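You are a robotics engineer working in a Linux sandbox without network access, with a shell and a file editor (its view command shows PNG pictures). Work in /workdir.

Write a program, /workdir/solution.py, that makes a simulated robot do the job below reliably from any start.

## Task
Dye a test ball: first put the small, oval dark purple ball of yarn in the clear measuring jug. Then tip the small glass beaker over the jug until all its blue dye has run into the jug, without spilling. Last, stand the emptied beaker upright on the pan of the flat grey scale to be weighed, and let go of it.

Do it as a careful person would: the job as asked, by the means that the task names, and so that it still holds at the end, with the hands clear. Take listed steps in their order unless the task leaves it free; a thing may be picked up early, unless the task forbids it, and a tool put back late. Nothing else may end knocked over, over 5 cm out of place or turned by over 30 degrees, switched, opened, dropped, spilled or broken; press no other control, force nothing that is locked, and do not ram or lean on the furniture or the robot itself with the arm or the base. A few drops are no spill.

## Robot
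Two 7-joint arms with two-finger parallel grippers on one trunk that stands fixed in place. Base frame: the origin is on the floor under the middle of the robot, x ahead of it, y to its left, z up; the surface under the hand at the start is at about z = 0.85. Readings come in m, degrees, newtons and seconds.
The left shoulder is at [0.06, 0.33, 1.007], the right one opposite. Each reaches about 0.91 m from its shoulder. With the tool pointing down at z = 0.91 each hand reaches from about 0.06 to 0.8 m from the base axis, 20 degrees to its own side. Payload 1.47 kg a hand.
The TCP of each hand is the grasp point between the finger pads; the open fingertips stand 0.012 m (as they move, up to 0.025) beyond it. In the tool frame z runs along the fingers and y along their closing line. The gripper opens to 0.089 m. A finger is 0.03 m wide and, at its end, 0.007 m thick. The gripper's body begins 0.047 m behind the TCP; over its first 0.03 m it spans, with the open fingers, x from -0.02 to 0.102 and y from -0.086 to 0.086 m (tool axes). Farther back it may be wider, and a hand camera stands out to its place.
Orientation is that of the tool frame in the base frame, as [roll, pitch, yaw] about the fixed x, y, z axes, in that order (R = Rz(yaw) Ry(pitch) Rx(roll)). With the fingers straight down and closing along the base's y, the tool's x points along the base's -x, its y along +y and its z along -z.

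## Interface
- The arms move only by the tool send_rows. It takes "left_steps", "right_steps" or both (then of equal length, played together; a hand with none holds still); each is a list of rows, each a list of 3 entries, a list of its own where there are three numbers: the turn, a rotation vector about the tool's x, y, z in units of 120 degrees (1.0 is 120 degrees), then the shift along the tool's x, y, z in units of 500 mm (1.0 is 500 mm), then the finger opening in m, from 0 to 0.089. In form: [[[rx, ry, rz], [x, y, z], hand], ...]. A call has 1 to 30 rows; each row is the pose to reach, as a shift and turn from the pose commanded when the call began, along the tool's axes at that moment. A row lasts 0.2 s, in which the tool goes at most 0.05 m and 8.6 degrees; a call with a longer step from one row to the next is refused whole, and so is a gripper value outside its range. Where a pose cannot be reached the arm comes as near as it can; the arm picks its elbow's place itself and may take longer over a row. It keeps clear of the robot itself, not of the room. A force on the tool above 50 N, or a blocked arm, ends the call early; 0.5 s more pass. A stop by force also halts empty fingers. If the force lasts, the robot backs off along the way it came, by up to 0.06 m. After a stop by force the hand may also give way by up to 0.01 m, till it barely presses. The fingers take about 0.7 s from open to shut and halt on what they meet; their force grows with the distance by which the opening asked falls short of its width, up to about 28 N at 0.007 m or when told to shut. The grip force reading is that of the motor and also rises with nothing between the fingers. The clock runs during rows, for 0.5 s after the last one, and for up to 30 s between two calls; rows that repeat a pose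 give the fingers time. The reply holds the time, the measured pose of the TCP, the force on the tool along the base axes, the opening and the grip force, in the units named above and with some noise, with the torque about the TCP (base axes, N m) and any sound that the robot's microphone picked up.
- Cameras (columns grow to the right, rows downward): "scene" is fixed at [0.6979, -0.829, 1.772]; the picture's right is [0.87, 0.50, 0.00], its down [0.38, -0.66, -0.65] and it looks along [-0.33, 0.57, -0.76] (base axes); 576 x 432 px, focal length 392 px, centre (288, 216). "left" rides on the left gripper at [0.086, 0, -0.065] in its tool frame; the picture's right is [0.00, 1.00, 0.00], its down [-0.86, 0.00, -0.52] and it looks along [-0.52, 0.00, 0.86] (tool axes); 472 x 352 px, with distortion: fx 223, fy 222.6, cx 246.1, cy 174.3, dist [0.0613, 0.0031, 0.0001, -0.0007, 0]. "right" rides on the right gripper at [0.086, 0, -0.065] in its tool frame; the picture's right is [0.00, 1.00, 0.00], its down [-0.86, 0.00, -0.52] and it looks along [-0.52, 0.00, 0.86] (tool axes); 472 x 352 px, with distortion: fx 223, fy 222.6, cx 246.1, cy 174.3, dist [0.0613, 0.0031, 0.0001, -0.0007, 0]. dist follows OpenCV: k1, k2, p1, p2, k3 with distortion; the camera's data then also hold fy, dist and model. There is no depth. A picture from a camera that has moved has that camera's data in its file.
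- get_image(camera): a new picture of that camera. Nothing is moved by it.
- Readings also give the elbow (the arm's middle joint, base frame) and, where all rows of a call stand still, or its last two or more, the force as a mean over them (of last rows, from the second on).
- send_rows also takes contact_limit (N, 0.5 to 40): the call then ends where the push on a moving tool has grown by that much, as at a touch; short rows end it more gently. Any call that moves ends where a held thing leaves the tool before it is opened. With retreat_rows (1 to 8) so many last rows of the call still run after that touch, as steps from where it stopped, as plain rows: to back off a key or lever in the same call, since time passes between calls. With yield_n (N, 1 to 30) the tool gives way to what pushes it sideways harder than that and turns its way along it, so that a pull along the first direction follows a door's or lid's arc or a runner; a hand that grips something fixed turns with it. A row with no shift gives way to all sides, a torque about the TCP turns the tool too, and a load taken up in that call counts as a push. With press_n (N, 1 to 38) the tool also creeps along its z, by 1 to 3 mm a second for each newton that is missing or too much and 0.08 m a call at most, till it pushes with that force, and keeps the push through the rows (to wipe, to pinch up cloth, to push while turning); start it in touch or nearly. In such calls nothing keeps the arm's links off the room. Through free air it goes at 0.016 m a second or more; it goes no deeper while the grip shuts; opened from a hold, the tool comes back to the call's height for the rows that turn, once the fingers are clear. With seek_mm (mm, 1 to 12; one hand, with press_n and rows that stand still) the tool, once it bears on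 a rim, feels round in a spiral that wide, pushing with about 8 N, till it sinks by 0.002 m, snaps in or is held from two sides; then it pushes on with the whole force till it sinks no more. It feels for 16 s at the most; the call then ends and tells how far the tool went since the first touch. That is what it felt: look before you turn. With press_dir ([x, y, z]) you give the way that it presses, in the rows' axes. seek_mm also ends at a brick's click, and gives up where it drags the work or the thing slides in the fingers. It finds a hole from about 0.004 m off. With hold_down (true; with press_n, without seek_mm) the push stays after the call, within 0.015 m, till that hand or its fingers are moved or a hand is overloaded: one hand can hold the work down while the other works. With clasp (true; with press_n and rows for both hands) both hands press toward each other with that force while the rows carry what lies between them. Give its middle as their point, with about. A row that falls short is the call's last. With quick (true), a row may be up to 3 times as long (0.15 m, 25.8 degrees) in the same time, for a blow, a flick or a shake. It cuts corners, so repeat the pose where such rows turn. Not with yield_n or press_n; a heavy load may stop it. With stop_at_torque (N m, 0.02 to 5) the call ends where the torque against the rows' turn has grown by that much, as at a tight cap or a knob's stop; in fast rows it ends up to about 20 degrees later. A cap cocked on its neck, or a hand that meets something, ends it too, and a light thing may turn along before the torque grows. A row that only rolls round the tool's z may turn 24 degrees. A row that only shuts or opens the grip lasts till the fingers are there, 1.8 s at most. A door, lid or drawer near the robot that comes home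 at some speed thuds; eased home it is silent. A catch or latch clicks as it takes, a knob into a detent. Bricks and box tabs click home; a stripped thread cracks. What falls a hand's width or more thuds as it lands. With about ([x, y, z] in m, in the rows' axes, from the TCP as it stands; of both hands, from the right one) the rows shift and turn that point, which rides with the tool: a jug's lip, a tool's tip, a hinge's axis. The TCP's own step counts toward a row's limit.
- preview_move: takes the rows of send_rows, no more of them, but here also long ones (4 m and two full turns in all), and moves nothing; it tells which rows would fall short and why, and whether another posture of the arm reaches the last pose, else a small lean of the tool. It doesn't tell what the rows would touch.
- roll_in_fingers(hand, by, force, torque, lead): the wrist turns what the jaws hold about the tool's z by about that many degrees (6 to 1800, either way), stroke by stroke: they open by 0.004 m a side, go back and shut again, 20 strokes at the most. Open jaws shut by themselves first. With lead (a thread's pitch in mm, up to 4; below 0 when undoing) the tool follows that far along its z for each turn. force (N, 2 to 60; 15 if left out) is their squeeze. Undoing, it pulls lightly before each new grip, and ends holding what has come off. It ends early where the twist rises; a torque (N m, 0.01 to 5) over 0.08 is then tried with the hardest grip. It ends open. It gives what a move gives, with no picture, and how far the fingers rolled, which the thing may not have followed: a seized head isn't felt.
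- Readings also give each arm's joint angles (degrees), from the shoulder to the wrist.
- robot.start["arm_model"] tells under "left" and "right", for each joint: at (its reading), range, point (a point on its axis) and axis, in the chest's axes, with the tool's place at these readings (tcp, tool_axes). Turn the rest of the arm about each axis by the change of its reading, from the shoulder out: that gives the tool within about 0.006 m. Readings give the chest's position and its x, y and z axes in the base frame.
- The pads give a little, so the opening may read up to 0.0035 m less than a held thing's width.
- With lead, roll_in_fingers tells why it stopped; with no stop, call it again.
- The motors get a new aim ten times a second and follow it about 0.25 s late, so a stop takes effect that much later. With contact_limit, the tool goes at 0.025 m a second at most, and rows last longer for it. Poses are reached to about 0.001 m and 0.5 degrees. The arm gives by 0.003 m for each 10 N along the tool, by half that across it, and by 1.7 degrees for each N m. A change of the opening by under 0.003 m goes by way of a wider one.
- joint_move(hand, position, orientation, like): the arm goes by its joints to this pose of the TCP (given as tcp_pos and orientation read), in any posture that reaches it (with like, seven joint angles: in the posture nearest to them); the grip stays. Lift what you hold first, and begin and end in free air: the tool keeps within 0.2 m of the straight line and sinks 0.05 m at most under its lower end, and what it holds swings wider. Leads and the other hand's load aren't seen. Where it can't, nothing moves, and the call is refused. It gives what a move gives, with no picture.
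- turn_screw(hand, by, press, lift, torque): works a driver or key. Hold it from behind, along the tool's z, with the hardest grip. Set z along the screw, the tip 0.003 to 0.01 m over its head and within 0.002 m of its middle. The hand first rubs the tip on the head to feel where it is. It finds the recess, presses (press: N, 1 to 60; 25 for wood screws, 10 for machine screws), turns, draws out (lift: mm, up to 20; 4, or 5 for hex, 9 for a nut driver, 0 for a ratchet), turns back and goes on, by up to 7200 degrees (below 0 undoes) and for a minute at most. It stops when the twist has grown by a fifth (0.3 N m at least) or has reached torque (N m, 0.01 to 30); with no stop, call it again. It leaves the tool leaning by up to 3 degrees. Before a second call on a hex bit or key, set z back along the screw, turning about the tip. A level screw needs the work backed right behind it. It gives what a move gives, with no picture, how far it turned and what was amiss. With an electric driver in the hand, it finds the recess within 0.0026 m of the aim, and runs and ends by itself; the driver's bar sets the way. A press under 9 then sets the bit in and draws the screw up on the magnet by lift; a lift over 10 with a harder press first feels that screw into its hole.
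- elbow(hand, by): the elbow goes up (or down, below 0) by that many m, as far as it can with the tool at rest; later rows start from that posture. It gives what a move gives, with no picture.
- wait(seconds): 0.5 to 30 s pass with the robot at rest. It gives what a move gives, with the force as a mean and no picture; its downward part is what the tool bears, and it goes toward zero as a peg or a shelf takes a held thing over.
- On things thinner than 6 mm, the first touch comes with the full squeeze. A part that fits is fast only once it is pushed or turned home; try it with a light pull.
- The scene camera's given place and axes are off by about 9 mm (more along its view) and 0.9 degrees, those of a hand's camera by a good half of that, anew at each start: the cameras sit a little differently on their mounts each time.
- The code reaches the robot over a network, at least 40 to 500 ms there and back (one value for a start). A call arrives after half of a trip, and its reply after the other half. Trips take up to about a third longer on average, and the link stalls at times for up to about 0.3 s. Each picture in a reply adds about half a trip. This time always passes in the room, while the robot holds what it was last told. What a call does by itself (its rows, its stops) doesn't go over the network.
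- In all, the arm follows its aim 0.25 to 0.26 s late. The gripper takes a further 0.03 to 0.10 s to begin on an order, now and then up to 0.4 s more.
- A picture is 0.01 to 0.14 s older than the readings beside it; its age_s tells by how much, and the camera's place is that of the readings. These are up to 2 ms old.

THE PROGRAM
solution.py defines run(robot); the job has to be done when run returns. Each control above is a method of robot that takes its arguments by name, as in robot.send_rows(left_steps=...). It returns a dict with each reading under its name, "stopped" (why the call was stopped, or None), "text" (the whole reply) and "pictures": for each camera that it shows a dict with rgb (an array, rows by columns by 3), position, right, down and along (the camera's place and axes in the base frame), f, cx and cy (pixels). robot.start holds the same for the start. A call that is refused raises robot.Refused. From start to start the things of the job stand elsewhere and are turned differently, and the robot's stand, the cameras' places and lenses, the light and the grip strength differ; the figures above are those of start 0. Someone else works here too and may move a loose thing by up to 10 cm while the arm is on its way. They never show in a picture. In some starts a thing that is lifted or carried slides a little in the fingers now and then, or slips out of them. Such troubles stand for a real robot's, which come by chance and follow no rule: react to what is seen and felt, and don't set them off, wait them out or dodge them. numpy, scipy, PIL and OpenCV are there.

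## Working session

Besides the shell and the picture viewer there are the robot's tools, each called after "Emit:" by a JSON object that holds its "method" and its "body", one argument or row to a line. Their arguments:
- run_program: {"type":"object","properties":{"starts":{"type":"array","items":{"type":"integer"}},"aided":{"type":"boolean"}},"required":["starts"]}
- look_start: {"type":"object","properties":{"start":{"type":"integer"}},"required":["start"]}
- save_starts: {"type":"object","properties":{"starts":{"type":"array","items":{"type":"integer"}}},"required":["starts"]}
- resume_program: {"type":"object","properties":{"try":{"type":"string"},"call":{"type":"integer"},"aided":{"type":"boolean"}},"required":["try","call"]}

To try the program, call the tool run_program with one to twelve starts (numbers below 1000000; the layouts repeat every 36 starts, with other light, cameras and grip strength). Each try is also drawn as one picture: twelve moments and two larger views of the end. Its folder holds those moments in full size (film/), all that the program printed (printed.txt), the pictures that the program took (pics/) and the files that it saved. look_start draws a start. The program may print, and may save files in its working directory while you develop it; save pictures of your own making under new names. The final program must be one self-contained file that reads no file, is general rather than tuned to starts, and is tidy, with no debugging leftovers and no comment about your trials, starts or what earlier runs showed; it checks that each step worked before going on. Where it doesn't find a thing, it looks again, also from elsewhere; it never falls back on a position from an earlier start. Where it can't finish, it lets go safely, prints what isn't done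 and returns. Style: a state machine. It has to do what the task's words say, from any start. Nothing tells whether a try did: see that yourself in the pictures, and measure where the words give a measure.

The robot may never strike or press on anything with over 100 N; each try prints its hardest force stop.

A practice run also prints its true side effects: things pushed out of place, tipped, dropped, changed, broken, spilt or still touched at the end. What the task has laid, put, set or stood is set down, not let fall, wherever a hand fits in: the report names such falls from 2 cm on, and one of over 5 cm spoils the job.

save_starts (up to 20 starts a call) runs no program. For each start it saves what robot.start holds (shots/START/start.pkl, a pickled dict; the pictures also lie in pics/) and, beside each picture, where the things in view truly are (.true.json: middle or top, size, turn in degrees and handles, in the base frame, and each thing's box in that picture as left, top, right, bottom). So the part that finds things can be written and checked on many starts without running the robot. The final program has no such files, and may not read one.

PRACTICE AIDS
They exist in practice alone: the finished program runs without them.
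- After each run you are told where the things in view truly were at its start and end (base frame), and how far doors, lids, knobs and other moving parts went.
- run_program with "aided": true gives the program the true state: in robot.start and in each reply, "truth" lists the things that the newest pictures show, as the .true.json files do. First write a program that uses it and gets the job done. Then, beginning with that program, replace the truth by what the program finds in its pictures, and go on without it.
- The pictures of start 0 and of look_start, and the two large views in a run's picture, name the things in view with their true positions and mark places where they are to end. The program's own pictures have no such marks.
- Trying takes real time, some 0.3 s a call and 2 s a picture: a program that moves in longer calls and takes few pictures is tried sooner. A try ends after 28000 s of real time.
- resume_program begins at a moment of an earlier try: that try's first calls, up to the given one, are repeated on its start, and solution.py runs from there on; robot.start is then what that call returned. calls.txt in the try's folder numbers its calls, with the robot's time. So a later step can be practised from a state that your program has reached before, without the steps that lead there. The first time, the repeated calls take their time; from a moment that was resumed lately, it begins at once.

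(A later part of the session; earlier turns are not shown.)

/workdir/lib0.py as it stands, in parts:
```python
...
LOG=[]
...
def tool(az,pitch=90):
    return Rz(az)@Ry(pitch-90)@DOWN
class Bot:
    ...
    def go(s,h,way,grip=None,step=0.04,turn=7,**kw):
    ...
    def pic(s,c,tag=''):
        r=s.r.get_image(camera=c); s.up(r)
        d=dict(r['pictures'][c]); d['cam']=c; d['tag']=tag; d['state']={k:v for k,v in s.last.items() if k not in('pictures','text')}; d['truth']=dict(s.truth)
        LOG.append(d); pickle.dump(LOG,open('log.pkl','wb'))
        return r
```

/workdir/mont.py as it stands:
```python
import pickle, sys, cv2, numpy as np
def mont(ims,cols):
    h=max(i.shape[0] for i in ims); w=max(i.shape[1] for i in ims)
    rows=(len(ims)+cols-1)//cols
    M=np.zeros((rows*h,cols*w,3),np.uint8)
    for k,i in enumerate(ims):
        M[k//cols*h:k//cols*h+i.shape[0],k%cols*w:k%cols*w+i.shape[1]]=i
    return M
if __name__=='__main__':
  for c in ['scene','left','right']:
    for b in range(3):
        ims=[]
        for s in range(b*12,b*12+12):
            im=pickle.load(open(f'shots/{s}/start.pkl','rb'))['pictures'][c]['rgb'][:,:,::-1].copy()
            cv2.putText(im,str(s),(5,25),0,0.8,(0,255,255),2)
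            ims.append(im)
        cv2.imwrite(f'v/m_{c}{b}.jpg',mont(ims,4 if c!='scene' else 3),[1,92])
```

```bash
cd /workdir; cat > exp2.py <<'E'
def run(robot):
    b=Bot(robot)
    T=b.truth
    gaz,rate=PAR[tuple(np.round(robot.start['pictures']['scene']['position'],4).tolist())]
    def jug():
        t=T['measuring jug']; a=np.radians(t['yaw']); return np.array(t['centre'][:2])-0.015*np.array([np.cos(a),np.sin(a)])
    def lin(a,c,n): return [np.array(a,float)+(np.array(c,float)-a)*t for t in np.linspace(0,1,n+1)[1:]]
    cur={h:np.array([*b.cmd[h][0],0,90.]) for h in b.cmd}
    def mv(h,c,step=0.035,turn=7,**kw):
        c=np.array(c,float)
        n=int(max(1,np.ceil(np.linalg.norm((c-cur[h])[:3])/step),np.ceil(np.linalg.norm((c-cur[h])[3:])/turn)))
        r=b.go(h,[(v[:3],tool(v[3],v[4])) for v in lin(cur[h],c,n)],turn=8,**kw); cur[h]=c; cur[h][:3]=b.cmd[h][0]
        return r
    def w():
        r=robot.wait(seconds=2); print('wait',{k:v for k,v in r.items() if 'mean' in k})
    for c in('left','right','scene'):
        d=dict(robot.start['pictures'][c]); d.update(cam=c,tag='start',state={k:v for k,v in b.last.items() if k not in('pictures','text')},truth=dict(T)); LOG.append(d)
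    mv('left',[0.36,0.18,1.25,90,105]); mv('right',[0.38,-0.2,1.25,-90,105])
    for c in('left','right'): b.pic(c,'survey1')
    mv('left',[0.38,0.2,1.2,180,121]); mv('right',[0.40,-0.25,1.2,-180,121])
    for c in('left','right','scene'): b.pic(c,'survey')
    x,y,z=T['damson yarn ball']['centre']
    mv('left',[x,y,1.02,180,90],grip=0.07); b.pic('left','ball')
    x,y,z=T['damson yarn ball']['centre']
    mv('left',[x,y,1.02,180,90])
    mv('left',[x,y,0.886,180,90])
    mv('left',cur['left'],grip=0.0)
    mv('left',[x,y,1.1,180,90])
    mv('left',[*jug(),1.1,150,90]); b.pic('left','jug')
    mv('left',[*jug(),1.05,150,90])
    mv('left',[*jug(),0.975,150,90],contact_limit=3)
    r=mv('left',cur['left'],grip=0.05)
    mv('left',[*jug(),1.1,150,90]); b.pic('left','in')
    mv('left',[0.42,0.33,1.2,150,110])
    x,y,z=T['dye beaker']['centre']
    az=gaz; d=np.array([np.cos(np.radians(az)),np.sin(np.radians(az))])
    mv('right',[x,y,1.1,az,90]); b.pic('right','beaker')
    x,y,z=T['dye beaker']['centre']
    g=np.array([x,y])-0.005*d
    mv('right',[*(g-0.07*d),0.985,az,40]); b.pic('right','beaker')
    x,y,z=T['dye beaker']['centre']
    g=np.array([x,y])-0.005*d
    mv('right',[*g,0.922,az,40],contact_limit=3)
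    mv('right',cur['right'],grip=0.0)
    mv('right',[*g,1.1,az,40],step=0.015); w(); b.pic('right','held')
    J=jug()
    az=-250; d=np.array([np.cos(np.radians(az)),np.sin(np.radians(az))])
    mv('right',[*g,1.1,az,40],turn=5)
    def at(al):
        a=np.radians(al); ax=np.array([np.sin(a),np.cos(a)]); r=np.array([np.cos(a),-np.sin(a)])
        off=0.023*ax+0.0405*r
        lip=np.array([-0.02,np.interp(al,[0,45,70,90],[1.12,1.05,1.025,1.015])])
        t=lip-off
        return [*(J+t[0]*d),t[1],az,40+al]
    mv('right',at(0),step=0.02)
    mv('right',at(45),turn=4)
    b.go('right',[(v[:3],tool(v[3],v[4])) for v in map(at,np.linspace(45,115,int(70/rate/0.2)+1)[1:])],turn=8); cur['right']=np.array(at(115))
    w();w()
    for al in (90,70,45): mv('right',at(al))
    mv('right',[*cur['right'][:2],1.15,az,90])
    mv('right',[0.5,-0.3,1.15,-70,90])
    x,y,z=T['yarn scale pan']['top']
    mv('right',[x,y,0.99,-70,40])
    mv('right',[x,y,0.955,-70,40])
    r=mv('right',[x,y,0.93,-70,40],contact_limit=3,step=0.003)
    mv('right',cur['right'],grip=0.089)
    mv('right',cur['right']+np.r_[-0.08*tool(-70,40)[:,2],0,0]); 
    mv('right',[x-0.03,y,1.08,-70,100]); b.pic('right','set')
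    mv('left',[*(J-0.1*d),1.1,150,110]); b.pic('left','drips')
    print('\n'*3000,gaz,rate)
E
python3 - <<'E'
import pickle,numpy as np
P={}
for s,p in zip([44,80,116,152,188,224,260,296],[(-146,8),(-146,15),(-146,30),(-280,8),(-280,15),(-280,30),(-166,15),(-190,15)]):
    d=pickle.load(open(f'/workdir/shots/{s}/start.pkl','rb'))
    P[tuple(np.round(d['pictures']['scene']['position'],4).tolist())]=p
print(P)
open('/workdir/solution.py','w').write(open('/workdir/lib0.py').read()+f'PAR={P}\n'+open('/workdir/exp2.py').read())
E
```

```text
{(0.7639, -0.9396, 1.6159): (-146, 8), (1.0281, 0.307, 1.8145): (-146, 15), (0.9744, 0.4002, 1.7965): (-146, 30), (0.9601, 0.4461, 1.7706): (-280, 8), (0.5883, -0.8786, 1.7822): (-280, 15), (1.0582, -0.1462, 1.9113): (-280, 30), (0.9135, 0.5963, 1.6477): (-166, 15), (0.8864, 0.5067, 1.7736): (-190, 15)}
```

Emit:
{"method": "run_program", "body": {
  "starts": [44,80,116,152,188,224,260,296],
  "aided": true
}}

```text
start 44: the program ran to its end; ended at 111 s after 53 calls; force stops 0; side effects: none; picture: runs/006_start44/film.png
truly, at the start (base frame, m): damson yarn ball middle [0.434, 0.23, 0.869], turned -90.0 degrees; measuring jug middle [0.341, 0.015, 0.922], turned 19.0 degrees; dye beaker middle [0.353, -0.263, 0.897], turned 34.0 degrees; yarn scale pan top [0.658, -0.449, 0.868], turned -86.0 degrees
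truly, at the end (base frame, m): damson yarn ball middle [0.326, 0.004, 0.873], turned -120.0 degrees; measuring jug middle [0.341, 0.015, 0.922], turned 19.0 degrees; dye beaker middle [0.347, -0.245, 0.897], turned 36.0 degrees; yarn scale pan top [0.658, -0.449, 0.868], turned -86.0 degrees; yarn scale middle [0.64, -0.45, 0.859], turned -86.0 degrees; yarn scale tare button middle [0.558, -0.511, 0.869], slid to -0.0 (shut 0.0, open 0.002); lint roller drum middle [0.658, -0.599, 0.876], turned to -0.0 degrees (shut 0.0, open 360.0); lint roller middle [0.602, -0.599, 0.876], turned 0.0 degrees; stapler arm middle [0.761, -0.65, 0.891], turned to -0.0 degrees (shut 0.0, open 9.0); stapler middle [0.76, -0.65, 0.866], turned 10.0 degrees; navy yarn ball middle [0.606, -0.024, 0.873], turned -173.0 degrees; bottle yarn ball middle [0.937, -0.463, 0.895], turned 30.0 degrees; heather yarn ball middle [0.937, -0.557, 0.895], turned 70.0 degrees; ball basket middle [0.98, -0.51, 0.915], turned -90.0 degrees; threaded madder yarn cop middle [0.7, -0.84, 1.018], turned -90.0 degrees; moss yarn ball middle [0.844, -0.156, 0.879], turned -172.0 degrees
truly, parts that move: yarn scale tare button slides from 0 (shut) to 2 (open) mm: -0 at the start, -0 to -0 on the way, -0 at the end; lint roller drum turns from 0 (shut) to 360 (open) degrees: -0 at the start, -0 to -0 on the way, -0 at the end; stapler arm turns from 0 (shut) to 9 (open) degrees: -0 at the start, -0 to -0 on the way, -0 at the end













































































































































































































































































































































































































































































































































































































































































































































































































































































































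














































































































































































































































































































































































































































































































































































































































































































































































































































































































































































































































































































































































































































































































































































































































































































































































































































































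 -146 8

start 80: the program ran to its end; ended at 98 s after 52 calls; force stops 0; side effects: none; picture: runs/006_start80/film.png
truly, at the start (base frame, m): damson yarn ball middle [0.434, 0.23, 0.869], turned -90.0 degrees; measuring jug middle [0.341, 0.015, 0.922], turned 19.0 degrees; dye beaker middle [0.353, -0.263, 0.897], turned 34.0 degrees; yarn scale pan top [0.658, -0.449, 0.868], turned -86.0 degrees
truly, at the end (base frame, m): damson yarn ball middle [0.318, 0.02, 0.882], turned 59.0 degrees; measuring jug middle [0.341, 0.015, 0.922], turned 19.0 degrees; dye beaker middle [0.659, -0.453, 0.915], turned 109.0 degrees; yarn scale pan top [0.658, -0.449, 0.868], turned -86.0 degrees; yarn scale middle [0.64, -0.45, 0.859], turned -86.0 degrees; yarn scale tare button middle [0.558, -0.511, 0.869], slid to -0.0 (shut 0.0, open 0.002); lint roller drum middle [0.658, -0.599, 0.876], turned to -0.0 degrees (shut 0.0, open 360.0); lint roller middle [0.602, -0.599, 0.876], turned 0.0 degrees; stapler arm middle [0.761, -0.65, 0.891], turned to -0.0 degrees (shut 0.0, open 9.0); stapler middle [0.76, -0.65, 0.866], turned 10.0 degrees; navy yarn ball middle [0.606, -0.024, 0.873], turned -173.0 degrees; bottle yarn ball middle [0.937, -0.463, 0.895], turned 30.0 degrees; heather yarn ball middle [0.937, -0.557, 0.895], turned 70.0 degrees; ball basket middle [0.98, -0.51, 0.915], turned -90.0 degrees; threaded madder yarn cop middle [0.7, -0.84, 1.018], turned -90.0 degrees; moss yarn ball middle [0.844, -0.156, 0.879], turned -172.0 degrees
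truly, parts that move: yarn scale tare button slides from 0 (shut) to 2 (open) mm: -0 at the start, -0 to -0 on the way, -0 at the end; lint roller drum turns from 0 (shut) to 360 (open) degrees: -0 at the start, -0 to -0 on the way, -0 at the end; stapler arm turns from 0 (shut) to 9 (open) degrees: -0 at the start, -0 to -0 on the way, -0 at the end





























































































































































































































































































































































































































































































































































































































































































































































































































































































































































































































































































































































































































































































































































































































































































































































































































































































































































































































































































































































































































































































































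





























































































































































































































































































































































































































































 -146 15

start 116: the program ran to its end; ended at 93 s after 52 calls; force stops 0; side effects: none; picture: runs/006_start116/film.png
truly, at the start (base frame, m): damson yarn ball middle [0.434, 0.23, 0.869], turned -90.0 degrees; measuring jug middle [0.341, 0.015, 0.922], turned 19.0 degrees; dye beaker middle [0.353, -0.263, 0.897], turned 34.0 degrees; yarn scale pan top [0.658, -0.449, 0.868], turned -86.0 degrees
truly, at the end (base frame, m): damson yarn ball middle [0.324, 0.024, 0.882], turned -109.0 degrees; measuring jug middle [0.341, 0.015, 0.922], turned 19.0 degrees; dye beaker middle [0.658, -0.452, 0.915], turned 97.0 degrees; yarn scale pan top [0.658, -0.449, 0.868], turned -86.0 degrees; yarn scale middle [0.64, -0.45, 0.859], turned -86.0 degrees; yarn scale tare button middle [0.558, -0.511, 0.869], slid to -0.0 (shut 0.0, open 0.002); lint roller drum middle [0.658, -0.599, 0.876], turned to -0.0 degrees (shut 0.0, open 360.0); lint roller middle [0.602, -0.599, 0.876], turned 0.0 degrees; stapler arm middle [0.761, -0.65, 0.891], turned to -0.0 degrees (shut 0.0, open 9.0); stapler middle [0.76, -0.65, 0.866], turned 10.0 degrees; navy yarn ball middle [0.606, -0.024, 0.873], turned -173.0 degrees; bottle yarn ball middle [0.937, -0.463, 0.895], turned 30.0 degrees; heather yarn ball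 middle [0.937, -0.557, 0.895], turned 70.0 degrees; ball basket middle [0.98, -0.51, 0.915], turned -90.0 degrees; threaded madder yarn cop middle [0.7, -0.84, 1.018], turned -90.0 degrees; silver marl yarn cop middle [0.737, -0.018, 0.919], turned 83.0 degrees
truly, parts that move: yarn scale tare button slides from 0 (shut) to 2 (open) mm: -0 at the start, -0 to -0 on the way, -0 at the end; lint roller drum turns from 0 (shut) to 360 (open) degrees: -0 at the start, -0 to -0 on the way, -0 at the end; stapler arm turns from 0 (shut) to 9 (open) degrees: -0 at the start, -0 to -0 on the way, -0 at the end






















































































































































































































































































































































































































































































































































































































































































































































































































































































































































































































































































































































































































































































































































































































































































































































































































































































































































































































































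




































































































































































































































































































































































































































































































































































































































































































































 -146 30

start 152: the program ran to its end; ended at 105 s after 53 calls; force stops 0; side effects: none; picture: runs/006_start152/film.png
truly, at the start (base frame, m): damson yarn ball middle [0.434, 0.23, 0.869], turned -90.0 degrees; measuring jug middle [0.341, 0.015, 0.922], turned 19.0 degrees; dye beaker middle [0.353, -0.263, 0.897], turned 34.0 degrees; yarn scale pan top [0.658, -0.449, 0.868], turned -86.0 degrees
truly, at the end (base frame, m): damson yarn ball middle [0.327, 0.009, 0.873], turned -120.0 degrees; measuring jug middle [0.341, 0.015, 0.922], turned 19.0 degrees; dye beaker middle [0.366, -0.24, 0.897], turned 34.0 degrees; yarn scale pan top [0.658, -0.449, 0.868], turned -86.0 degrees; yarn scale middle [0.64, -0.45, 0.859], turned -86.0 degrees; yarn scale tare button middle [0.558, -0.511, 0.869], slid to -0.0 (shut 0.0, open 0.002); lint roller drum middle [0.658, -0.599, 0.876], turned to -0.0 degrees (shut 0.0, open 360.0); lint roller middle [0.602, -0.599, 0.876], turned 0.0 degrees; stapler arm middle [0.761, -0.65, 0.891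], turned to -0.0 degrees (shut 0.0, open 9.0); stapler middle [0.76, -0.65, 0.866], turned 10.0 degrees; navy yarn ball middle [0.606, -0.024, 0.873], turned -173.0 degrees; bottle yarn ball middle [0.937, -0.463, 0.895], turned 30.0 degrees; heather yarn ball middle [0.937, -0.557, 0.895], turned 70.0 degrees; ball basket middle [0.98, -0.51, 0.915], turned -90.0 degrees; threaded madder yarn cop middle [0.7, -0.84, 1.018], turned -90.0 degrees; moss yarn ball middle [0.844, -0.156, 0.879], turned -172.0 degrees
truly, parts that move: yarn scale tare button slides from 0 (shut) to 2 (open) mm: -0 at the start, -0 to -0 on the way, -0 at the end; lint roller drum turns from 0 (shut) to 360 (open) degrees: -0 at the start, -0 to -0 on the way, -0 at the end; stapler arm turns from 0 (shut) to 9 (open) degrees: -0 at the start, -0 to -0 on the way, -0 at the end





















































































































































































































































































































































































































































































































































































































































































































































































































































































































































































































































































































































































































































































































































































































































































































































































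






































































































































































































































































































































































































































































































































































































































































































































































































































































































































































































 -280 8

start 188: the program ran to its end; ended at 96 s after 52 calls; force stops 0; side effects: none; picture: runs/006_start188/film.png
truly, at the start (base frame, m): damson yarn ball middle [0.434, 0.23, 0.869], turned -90.0 degrees; measuring jug middle [0.341, 0.015, 0.922], turned 19.0 degrees; dye beaker middle [0.353, -0.263, 0.897], turned 34.0 degrees; yarn scale pan top [0.658, -0.449, 0.868], turned -86.0 degrees
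truly, at the end (base frame, m): damson yarn ball middle [0.33, 0.026, 0.882], turned 52.0 degrees; measuring jug middle [0.338, 0.016, 0.922], turned 19.0 degrees; dye beaker middle [0.666, -0.47, 0.915], turned -117.0 degrees; yarn scale pan top [0.658, -0.449, 0.868], turned -86.0 degrees; yarn scale middle [0.64, -0.45, 0.859], turned -86.0 degrees; yarn scale tare button middle [0.558, -0.511, 0.869], slid to -0.0 (shut 0.0, open 0.002); lint roller drum middle [0.658, -0.599, 0.876], turned to -0.0 degrees (shut 0.0, open 360.0); lint roller middle [0.602, -0.599, 0.876], turned 0.0 degrees; stapler arm middle [0.761, -0.65, 0.891], turned to -0.0 degrees (shut 0.0, open 9.0); stapler middle [0.76, -0.65, 0.866], turned 10.0 degrees; navy yarn ball middle [0.606, -0.024, 0.873], turned -173.0 degrees; bottle yarn ball middle [0.937, -0.463, 0.895], turned 30.0 degrees; heather yarn ball middle [0.937, -0.557, 0.895], turned 70.0 degrees; ball basket middle [0.98, -0.51, 0.915], turned -90.0 degrees; threaded madder yarn cop middle [0.7, -0.84, 1.018], turned -90.0 degrees; moss yarn ball middle [0.844, -0.156, 0.879], turned -172.0 degrees
truly, parts that move: yarn scale tare button slides from 0 (shut) to 2 (open) mm: -0 at the start, -0 to -0 on the way, -0 at the end; lint roller drum turns from 0 (shut) to 360 (open) degrees: -0 at the start, -0 to -0 on the way, -0 at the end; stapler arm turns from 0 (shut) to 9 (open) degrees: -0 at the start, -0 to -0 on the way, -0 at the end















































































































































































































































































































































































































































































































































































































































































































































































































































































































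











































































































































































































































































































































































































































































































































































































































































































































































































































































































































































































































































































































































































































































































































































































































































































































































































































































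 -280 15

start 224: the program ran to its end; ended at 96 s after 52 calls; force stops 0; side effects: none; picture: runs/006_start224/film.png
truly, at the start (base frame, m): damson yarn ball middle [0.434, 0.23, 0.869], turned -90.0 degrees; measuring jug middle [0.341, 0.015, 0.922], turned 19.0 degrees; dye beaker middle [0.353, -0.263, 0.897], turned 34.0 degrees; yarn scale pan top [0.658, -0.449, 0.868], turned -86.0 degrees; navy yarn ball middle [0.606, -0.024, 0.873], turned -173.0 degrees; silver marl yarn cop middle [0.737, -0.018, 0.919], turned 83.0 degrees; shaggy cream yarn cop middle [0.736, 0.052, 0.901], turned 66.0 degrees
truly, at the end (base frame, m): damson yarn ball middle [0.308, 0.022, 0.882], turned -43.0 degrees; measuring jug middle [0.337, 0.02, 0.922], turned 24.0 degrees; dye beaker middle [0.662, -0.454, 0.915], turned -115.0 degrees; yarn scale middle [0.64, -0.45, 0.859], turned -86.0 degrees; yarn scale tare button middle [0.558, -0.511, 0.869], slid to -0.0 (shut 0.0, open 0.002); lint roller drum middle [0.658, -0.599, 0.876], turned to -0.0 degrees (shut 0.0, open 360.0); lint roller middle [0.602, -0.599, 0.876], turned 0.0 degrees; stapler arm middle [0.761, -0.65, 0.891], turned to -0.0 degrees (shut 0.0, open 9.0); stapler middle [0.76, -0.65, 0.866], turned 10.0 degrees; navy yarn ball middle [0.606, -0.024, 0.873], turned -173.0 degrees; bottle yarn ball middle [0.937, -0.463, 0.895], turned 30.0 degrees; heather yarn ball middle [0.937, -0.557, 0.895], turned 70.0 degrees; ball basket middle [0.98, -0.51, 0.915], turned -90.0 degrees; threaded madder yarn cop middle [0.7, -0.84, 1.018], turned -90.0 degrees; silver marl yarn cop middle [0.737, -0.018, 0.919], turned 83.0 degrees; moss yarn ball middle [0.844, -0.156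, 0.879], turned -172.0 degrees
truly, parts that move: yarn scale tare button slides from 0 (shut) to 2 (open) mm: -0 at the start, -0 to -0 on the way, -0 at the end; lint roller drum turns from 0 (shut) to 360 (open) degrees: -0 at the start, -0 to -0 on the way, -0 at the end; stapler arm turns from 0 (shut) to 9 (open) degrees: -0 at the start, -0 to -0 on the way, -0 at the end





























































































































































































































































































































































































































































































































































































































































































































































































































































































































































































































































































































































































































































































































































































































































































































































































































































































































































































































































































































































































































































































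





























































































































































































































































































































































































































































































 -280 30

start 260: the program ran to its end; ended at 94 s after 52 calls; force stops 0; side effects: none; picture: runs/006_start260/film.png
truly, at the start (base frame, m): damson yarn ball middle [0.434, 0.23, 0.869], turned -90.0 degrees; measuring jug middle [0.341, 0.015, 0.922], turned 19.0 degrees; dye beaker middle [0.353, -0.263, 0.897], turned 34.0 degrees; yarn scale pan top [0.658, -0.449, 0.868], turned -86.0 degrees
truly, at the end (base frame, m): damson yarn ball middle [0.33, 0.011, 0.882], turned -119.0 degrees; measuring jug middle [0.341, 0.015, 0.922], turned 19.0 degrees; dye beaker middle [0.661, -0.454, 0.915], turned 130.0 degrees; yarn scale pan top [0.658, -0.449, 0.868], turned -86.0 degrees; yarn scale middle [0.64, -0.45, 0.859], turned -86.0 degrees; yarn scale tare button middle [0.558, -0.511, 0.869], slid to -0.0 (shut 0.0, open 0.002); lint roller drum middle [0.658, -0.599, 0.876], turned to -0.0 degrees (shut 0.0, open 360.0); lint roller middle [0.602, -0.599, 0.876], turned 0.0 degrees; stapler arm middle [0.761, -0.65, 0.891], turned to -0.0 degrees (shut 0.0, open 9.0); stapler middle [0.76, -0.65, 0.866], turned 10.0 degrees; navy yarn ball middle [0.606, -0.024, 0.873], turned -173.0 degrees; bottle yarn ball middle [0.937, -0.463, 0.895], turned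 30.0 degrees; heather yarn ball middle [0.937, -0.557, 0.895], turned 70.0 degrees; ball basket middle [0.98, -0.51, 0.915], turned -90.0 degrees; threaded madder yarn cop middle [0.7, -0.84, 1.018], turned -90.0 degrees; silver marl yarn cop middle [0.737, -0.018, 0.919], turned 83.0 degrees
truly, parts that move: yarn scale tare button slides from 0 (shut) to 2 (open) mm: -0 at the start, -0 to -0 on the way, -0 at the end; lint roller drum turns from 0 (shut) to 360 (open) degrees: -0 at the start, -0 to -0 on the way, -0 at the end; stapler arm turns from 0 (shut) to 9 (open) degrees: -0 at the start, -0 to -0 on the way, -0 at the end






















































































































































































































































































































































































































































































































































































































































































































































































































































































































































































































































































































































































































































































































































































































































































































































































































































































































































































































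




































































































































































































































































































































































































































































































































































































































































































































































 -166 15

start 296: the program ran to its end; ended at 92 s after 52 calls; force stops 0; side effects: none; picture: runs/006_start296/film.png
truly, at the start (base frame, m): damson yarn ball middle [0.433, 0.23, 0.869], turned -90.0 degrees; measuring jug middle [0.341, 0.015, 0.922], turned 19.0 degrees; dye beaker middle [0.354, -0.263, 0.897], turned 34.0 degrees; yarn scale pan top [0.658, -0.449, 0.868], turned -86.0 degrees
truly, at the end (base frame, m): damson yarn ball middle [0.317, 0.016, 0.882], turned -111.0 degrees; measuring jug middle [0.341, 0.015, 0.922], turned 19.0 degrees; dye beaker middle [0.66, -0.452, 0.915], turned 154.0 degrees; yarn scale pan top [0.658, -0.449, 0.868], turned -86.0 degrees; yarn scale middle [0.64, -0.45, 0.859], turned -86.0 degrees; yarn scale tare button middle [0.558, -0.511, 0.869], slid to -0.0 (shut 0.0, open 0.002); lint roller drum middle [0.658, -0.599, 0.876], turned to -0.0 degrees (shut 0.0, open 360.0); lint roller middle [0.602, -0.599, 0.876], turned 0.0 degrees; stapler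 arm middle [0.761, -0.65, 0.891], turned to -0.0 degrees (shut 0.0, open 9.0); stapler middle [0.76, -0.65, 0.866], turned 10.0 degrees; navy yarn ball middle [0.606, -0.024, 0.873], turned -173.0 degrees; bottle yarn ball middle [0.937, -0.463, 0.895], turned 30.0 degrees; heather yarn ball middle [0.937, -0.557, 0.895], turned 70.0 degrees; ball basket middle [0.98, -0.51, 0.915], turned -90.0 degrees; threaded madder yarn cop middle [0.7, -0.84, 1.018], turned -90.0 degrees; silver marl yarn cop middle [0.737, -0.018, 0.919], turned 83.0 degrees
truly, parts that move: yarn scale tare button slides from 0 (shut) to 2 (open) mm: -0 at the start, -0 to -0 on the way, -0 at the end; lint roller drum turns from 0 (shut) to 360 (open) degrees: -0 at the start, -0 to -0 on the way, -0 at the end; stapler arm turns from 0 (shut) to 9 (open) degrees: -0 at the start, -0 to -0 on the way, -0 at the end

















































































































































































































































































































































































































































































































































































































































































































































































































































































































































































































































































































































































































































































































































































































































































































































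









































































































































































































































































































































































































































































































































































































































































































































































































































































































































































































































 -190 15
```

```bash
cd /workdir; for s in 44 152 188 224; do echo == $s; grep -vE '^(left_|right_|chest|t:|$)' runs/006_start$s/printed.txt | grep -v 'joints allow' | sed -E "s/'left_mean force': \[[^]]*\], //g; s/ \[[-0-9., ]*\] F / F /; s/ \[[-0-9., ]*\] w / w /; s/None \[\]//" | grep -v '^left' | sed -n '5,17p' | cut -c1-230; done
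cat > z4.py <<'E'
import pickle,cv2,numpy as np,sys
from mont import mont
ims=[]
for s in (80,116,188,224,260,296):
  L=pickle.load(open(f'runs/006_start{s}/log.pkl','rb'))
  im=L[-1]['rgb'][:,:,::-1].copy()
  im[-110:,:200]=L[-2]['rgb'][70:180,110:310,::-1]
  cv2.putText(im,f"{s}",(5,20),0,0.6,(0,255,255),2)
  ims.append(im)
cv2.imwrite('v/z.jpg',mont(ims,3),[1,90])
E
python3 z4.py
```

```text
== 44
right t 48.7 [ 0.3579 -0.2617  0.9212] err 0.0019 0.31 F [1.0, 1.0, -0.8] w 0.089 0.1 
right t 50.4 [ 0.3581 -0.2613  0.9215] err 0.0015 0.28 F [0.5, -0.3, -0.4] w 0.0702 28.5 
right t 53.0 [ 0.3574 -0.2597  1.0412] err 0.0588 0.41 F [-0.6, 0.5, 0.4] w 0.0 22.3 stopped in row 10 (right hand): the held thing left the tool; the commanded pose is now the measured one []
stopped in row 10 (right hand): the held thing left the tool; the commanded pose is now the measured one
wait {'right_mean force': [0.08, 0.06, -0.14]}
right t 61.2 [ 0.3574 -0.2597  1.0988] err 0.0013 0.17 F [-0.5, -0.5, 1.0] w 0.0 22.7 
right t 64.2 [ 0.3472 -0.0454  1.0966] err 0.0014 0.25 F [0.2, 0.1, 0.3] w 0.0 23.1 
right t 67.3 [ 0.3503 -0.0506  1.0619] err 0.0014 0.29 F [-0.1, -0.2, 0.6] w 0.0 22.5 
right t 74.1 [ 0.3394 -0.0271  1.0574] err 0.0014 0.12 F [0.5, 0.0, 0.2] w 0.0 23.0 
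right t 77.5 [ 0.3354 -0.0117  1.0614] err 0.0007 0.35 F [0.6, 0.7, -0.4] w 0.0 23.0 
wait {'right_mean force': [0.22, -0.13, -0.08]}
wait {'right_mean force': [-0.02, 0.25, 0.13]}
right t 84.6 [ 0.3415 -0.0307  1.0548] err 0.0008 0.20 F [1.4, -0.7, 0.9] w 0.0 22.8 
== 152
right t 47.7 [ 0.3522 -0.2678  0.9243] err 0.0023 0.22 F [-0.2, -0.8, -0.6] w 0.0886 0.1 
right t 49.5 [ 0.3519 -0.2682  0.9246] err 0.0026 0.22 F [-1.0, -0.7, 0.2] w 0.068 20.8 
right t 52.2 [ 0.3524 -0.2669  1.0534] err 0.0466 0.17 F [-0.2, -1.0, -0.3] w 0.0001 17.3 stopped in row 11 (right hand): the held thing left the tool; the commanded pose is now the measured one []
stopped in row 11 (right hand): the held thing left the tool; the commanded pose is now the measured one
wait {'right_mean force': [-0.06, 0.0, -0.13]}
right t 57.0 [ 0.3532 -0.2681  1.0989] err 0.0015 0.26 F [0.8, -0.3, 0.1] w 0.0001 17.2 
right t 60.1 [ 0.3469 -0.0458  1.0966] err 0.0012 0.14 F [0.2, 0.1, -0.3] w 0.0001 17.4 
right t 63.1 [ 0.3492 -0.0508  1.0629] err 0.0006 0.22 F [0.2, 0.5, 0.2] w 0.0001 16.7 
right t 69.8 [ 0.341  -0.0277  1.0567] err 0.0005 0.35 F [-0.6, -1.2, -0.9] w 0.0001 17.2 
right t 73.1 [ 0.3337 -0.0119  1.0619] err 0.0014 0.23 F [-0.5, 1.0, 0.0] w 0.0001 17.2 
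wait {'right_mean force': [0.0, -0.04, 0.01]}
wait {'right_mean force': [0.02, 0.09, 0.02]}
right t 79.9 [ 0.3418 -0.0296  1.0546] err 0.0012 0.22 F [0.8, 0.3, -0.7] w 0.0001 17.1 
== 188
right t 44.3 [ 0.3513 -0.268   0.9237] err 0.0019 0.32 F [0.1, -0.1, -0.8] w 0.0887 0.1 
right t 46.0 [ 0.3519 -0.2684  0.9244] err 0.0025 0.29 F [0.4, 0.9, -0.8] w 0.0682 28.0 
right t 49.0 [ 0.3523 -0.2678  1.0998] err 0.0003 0.10 F [-0.7, -0.1, -2.1] w 0.0682 27.8 
wait {'right_mean force': [-0.01, -0.1, -2.45]}
right t 53.6 [ 0.3526 -0.2679  1.0997] err 0.0006 0.14 F [-0.1, -0.7, -2.2] w 0.0682 28.0 
right t 56.6 [ 0.3457 -0.0475  1.0977] err 0.0021 0.17 F [0.2, 0.4, -2.5] w 0.0682 27.8 
right t 59.6 [ 0.3501 -0.0501  1.0628] err 0.0014 0.20 F [0.6, -0.4, -2.2] w 0.0682 28.0 
right t 64.8 [ 0.3352 -0.0114  1.0615] err 0.0008 0.12 F [0.4, -1.0, -0.9] w 0.0682 27.8 
wait {'right_mean force': [0.13, 0.0, -0.89]}
wait {'right_mean force': [0.02, -0.15, -1.0]}
right t 71.5 [ 0.3408 -0.031   1.0544] err 0.0015 0.32 F [0.0, -0.9, -0.7] w 0.0682 28.1 
right t 72.7 [ 0.3457 -0.0414  1.0543] err 0.0011 0.14 F [-0.2, 0.8, -0.7] w 0.0682 27.6 
right t 74.1 [ 0.3491 -0.0493  1.0626] err 0.0016 0.22 F [-0.8, -0.6, -0.9] w 0.0682 27.3 
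== 224
right t 46.9 [ 0.3523 -0.2699  0.9225] err 0.0020 0.22 F [0.3, 0.0, -0.2] w 0.0888 0.0 
right t 48.5 [ 0.3527 -0.2705  0.9226] err 0.0027 0.14 F [-0.4, 0.2, -0.1] w 0.0679 22.4 
right t 51.6 [ 0.3518 -0.2664  1.0982] err 0.0024 0.24 F [-0.8, 0.1, -1.3] w 0.0679 23.3 
wait {'right_mean force': [0.21, -0.04, -2.42]}
right t 56.3 [ 0.352  -0.2682  1.1002] err 0.0004 0.22 F [0.0, 0.2, -2.2] w 0.0679 23.2 
right t 59.4 [ 0.3469 -0.0458  1.0989] err 0.0022 0.17 F [0.7, -0.8, -2.1] w 0.0679 23.2 
right t 62.5 [ 0.3497 -0.0506  1.0625] err 0.0007 0.29 F [0.4, -0.4, -0.4] w 0.0679 22.5 
right t 65.4 [ 0.3358 -0.0124  1.062 ] err 0.0011 0.20 F [0.4, -0.1, -0.7] w 0.0679 22.6 
wait {'right_mean force': [-0.12, -0.08, -0.92]}
wait {'right_mean force': [0.1, -0.03, -0.97]}
right t 72.2 [ 0.3413 -0.0306  1.0548] err 0.0008 0.34 F [0.0, 1.4, -1.7] w 0.0679 22.6 
right t 73.4 [ 0.3466 -0.0419  1.0543] err 0.0012 0.32 F [0.0, 0.1, -0.7] w 0.0679 22.3 
right t 74.9 [ 0.3493 -0.05    1.0617] err 0.0011 0.31 F [0.8, -0.2, -1.2] w 0.0679 22.3 
```

View /workdir/v/z.jpg

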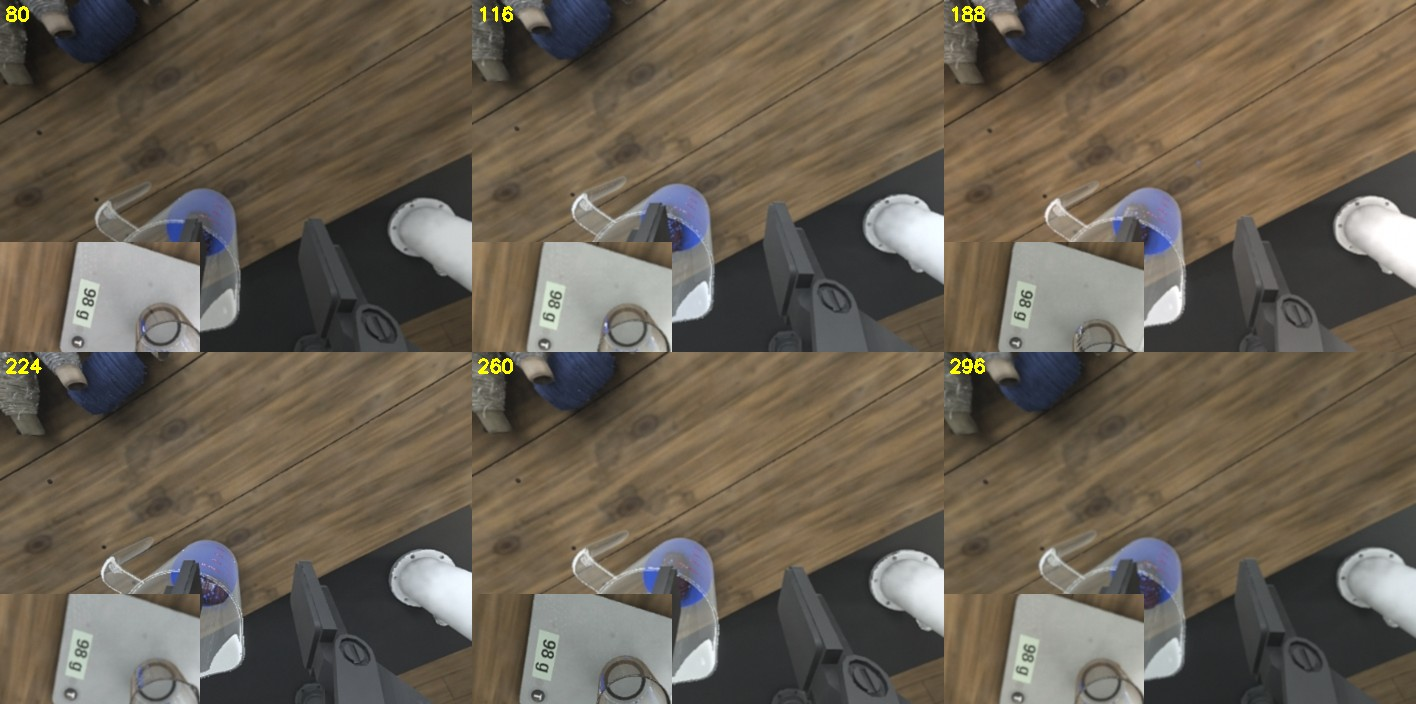

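```bash
cd /workdir; cat > z4.py <<'E'
import pickle,cv2,numpy as np,sys,glob
from mont import mont
ims=[]
for s in (80,188,224):
  L=pickle.load(open(f'runs/006_start{s}/log.pkl','rb'))
  for d in L:
    if d['tag']=='held':
      im=d['rgb'][:,:,::-1].copy(); print(s,d['truth']['dye beaker'],d['state']['right_tcp_pos'],d['state']['right_grip_width'])
      cv2.putText(im,f"{s}",(5,20),0,0.6,(0,255,255),2)
      ims.append(im)
cv2.imwrite('v/z.jpg',mont(ims,3),[1,90])
for s in (116,260,296):
  for d in pickle.load(open(f'runs/006_start{s}/log.pkl','rb')):
    if d['tag']=='held': print(s,d['truth']['dye beaker'],d['state']['right_tcp_pos'],d['state']['right_grip_width'])
E
python3 z4.py; for s in 188 224; do grep -E '^right t' runs/006_start$s/printed.txt | tail -7 | cut -c1-200; done; ls runs/006_start188/film
```

```text
80 {'name': 'dye beaker', 'centre': [0.354, -0.262, 1.076], 'size': [0.075, 0.071, 0.095], 'yaw': 33.0, 'tilt': 0, 'foot_top_z': [1.028, 1.123]} [0.3579, -0.2594, 1.0986] 0.0701
188 {'name': 'dye beaker', 'centre': [0.352, -0.262, 1.072], 'size': [0.075, 0.071, 0.095], 'yaw': 35.0, 'tilt': 0, 'foot_top_z': [1.025, 1.12]} [0.3523, -0.2678, 1.0998] 0.0682
224 {'name': 'dye beaker', 'centre': [0.352, -0.259, 1.073], 'size': [0.075, 0.071, 0.095], 'yaw': 34.0, 'tilt': 0, 'foot_top_z': [1.026, 1.121]} [0.3518, -0.2664, 1.0982] 0.0679
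116 {'name': 'dye beaker', 'centre': [0.353, -0.263, 1.076], 'size': [0.075, 0.071, 0.095], 'yaw': 34.0, 'tilt': 0, 'foot_top_z': [1.028, 1.123]} [0.3569, -0.2601, 1.1] 0.0704
260 {'name': 'dye beaker', 'centre': [0.352, -0.264, 1.077], 'size': [0.075, 0.071, 0.095], 'yaw': 34.0, 'tilt': 0, 'foot_top_z': [1.029, 1.124]} [0.3582, -0.2618, 1.0999] 0.0692
296 {'name': 'dye beaker', 'centre': [0.354, -0.264, 1.075], 'size': [0.075, 0.071, 0.095], 'yaw': 34.0, 'tilt': 0, 'foot_top_z': [1.028, 1.123]} [0.3577, -0.2636, 1.0997] 0.0685
right t 81.1 [ 0.5004 -0.3004  1.1498] err 0.0006 0.10 [-2.4, -4.9, 5.7, 92.3, 0.6, 92.7, -106.6] F [0.2, 0.5, -1.9] [-0.03, 0.0, 0.0] w 0.0682 28.2 None []
right t 84.1 [ 0.6594 -0.4486  0.9895] err 0.0015 0.40 [0.0, 17.3, 3.0, 103.2, -59.6, 59.2, -74.8] F [0.0, 0.7, 0.1] [0.01, 0.0, 0.0] w 0.0682 27.7 None []
right t 85.1 [ 0.6571 -0.4493  0.9554] err 0.0010 0.40 [0.2, 19.3, 2.4, 105.4, -61.9, 56.7, -70.7] F [-1.2, 0.7, 3.6] [0.07, 0.11, 0.0] w 0.0682 27.6 None []
right t 86.2 [ 0.657  -0.4493  0.9554] err 0.0254 0.36 [0.2, 19.3, 2.4, 105.5, -62.0, 56.6, -70.6] F [-0.6, 0.4, 0.6] [0.01, 0.01, 0.0] w 0.0682 27.6 stopped in row 2 (right hand): the force on the to
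right t 87.5 [ 0.6566 -0.4498  0.9555] err 0.0006 0.39 [0.3, 19.1, 2.2, 106.0, -62.8, 56.3, -69.6] F [-1.4, -0.1, -0.6] [0.01, 0.03, 0.0] w 0.0887 0.0 None []
right t 89.4 [ 0.6372 -0.3905  1.0065] err 0.0017 0.39 [4.9, 13.4, 5.7, 105.5, -58.1, 65.5, -71.6] F [0.3, 1.2, -0.1] [-0.01, 0.03, -0.02] w 0.0887 0.0 None []
right t 92.0 [ 0.6284 -0.4482  1.0806] err 0.0011 0.63 [-19.5, 28.9, 6.8, 58.8, 5.0, 97.3, -123.0] F [0.0, 0.2, 0.4] [0.02, -0.02, -0.01] w 0.0887 0.1 None []
right t 82.0 [ 0.5013 -0.2995  1.1522] err 0.0026 0.17 [19.9, -4.8, -14.8, 91.6, -1.3, 93.1, -104.9] F [0.2, -0.6, -1.8] [0.03, -0.01, -0.01] w 0.0679 22.7 None []
right t 84.5 [ 0.657  -0.4478  0.9884] err 0.0022 0.36 [21.6, 17.9, -21.7, 104.5, -52.8, 54.2, -77.4] F [-0.8, -0.2, -1.7] [-0.01, -0.02, -0.01] w 0.0679 22.8 None []
right t 85.6 [ 0.6574 -0.4497  0.9544] err 0.0011 0.30 [21.1, 20.6, -21.9, 106.3, -54.4, 51.0, -73.6] F [-0.3, 0.8, -0.7] [0.01, 0.01, 0.02] w 0.0679 22.0 None []
right t 87.4 [ 0.6587 -0.4483  0.9456] err 0.0156 0.28 [21.0, 21.6, -21.7, 106.2, -54.6, 50.3, -72.8] F [-0.4, -0.1, 0.6] [0.02, 0.01, 0.0] w 0.0679 23.0 stopped in row 6 (right hand): the force on th
right t 88.8 [ 0.6589 -0.4483  0.9454] err 0.0003 0.27 [21.1, 21.4, -21.9, 106.6, -55.4, 49.9, -72.3] F [0.1, 0.4, -0.4] [0.01, 0.0, 0.0] w 0.0886 0.1 None []
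right t 90.0 [ 0.6385 -0.3898  0.9978] err 0.0014 0.22 [26.5, 14.6, -18.7, 106.4, -53.0, 60.7, -73.5] F [0.6, -0.5, 0.3] [-0.02, -0.01, -0.01] w 0.0886 0.0 None []
right t 92.7 [ 0.626  -0.4491  1.0781] err 0.0028 0.58 [-6.2, 29.0, -14.8, 59.5, 14.5, 98.2, -128.5] F [0.3, 0.3, 0.0] [0.02, 0.01, -0.01] w 0.0886 0.0 None []
00_0s.png
01_14s.png
02_14s.png
03_25s.png
04_31s.png
05_44s.png
06_52s.png
07_65s.png
08_70s.png
09_81s.png
10_86s.png
11_96s.png
```

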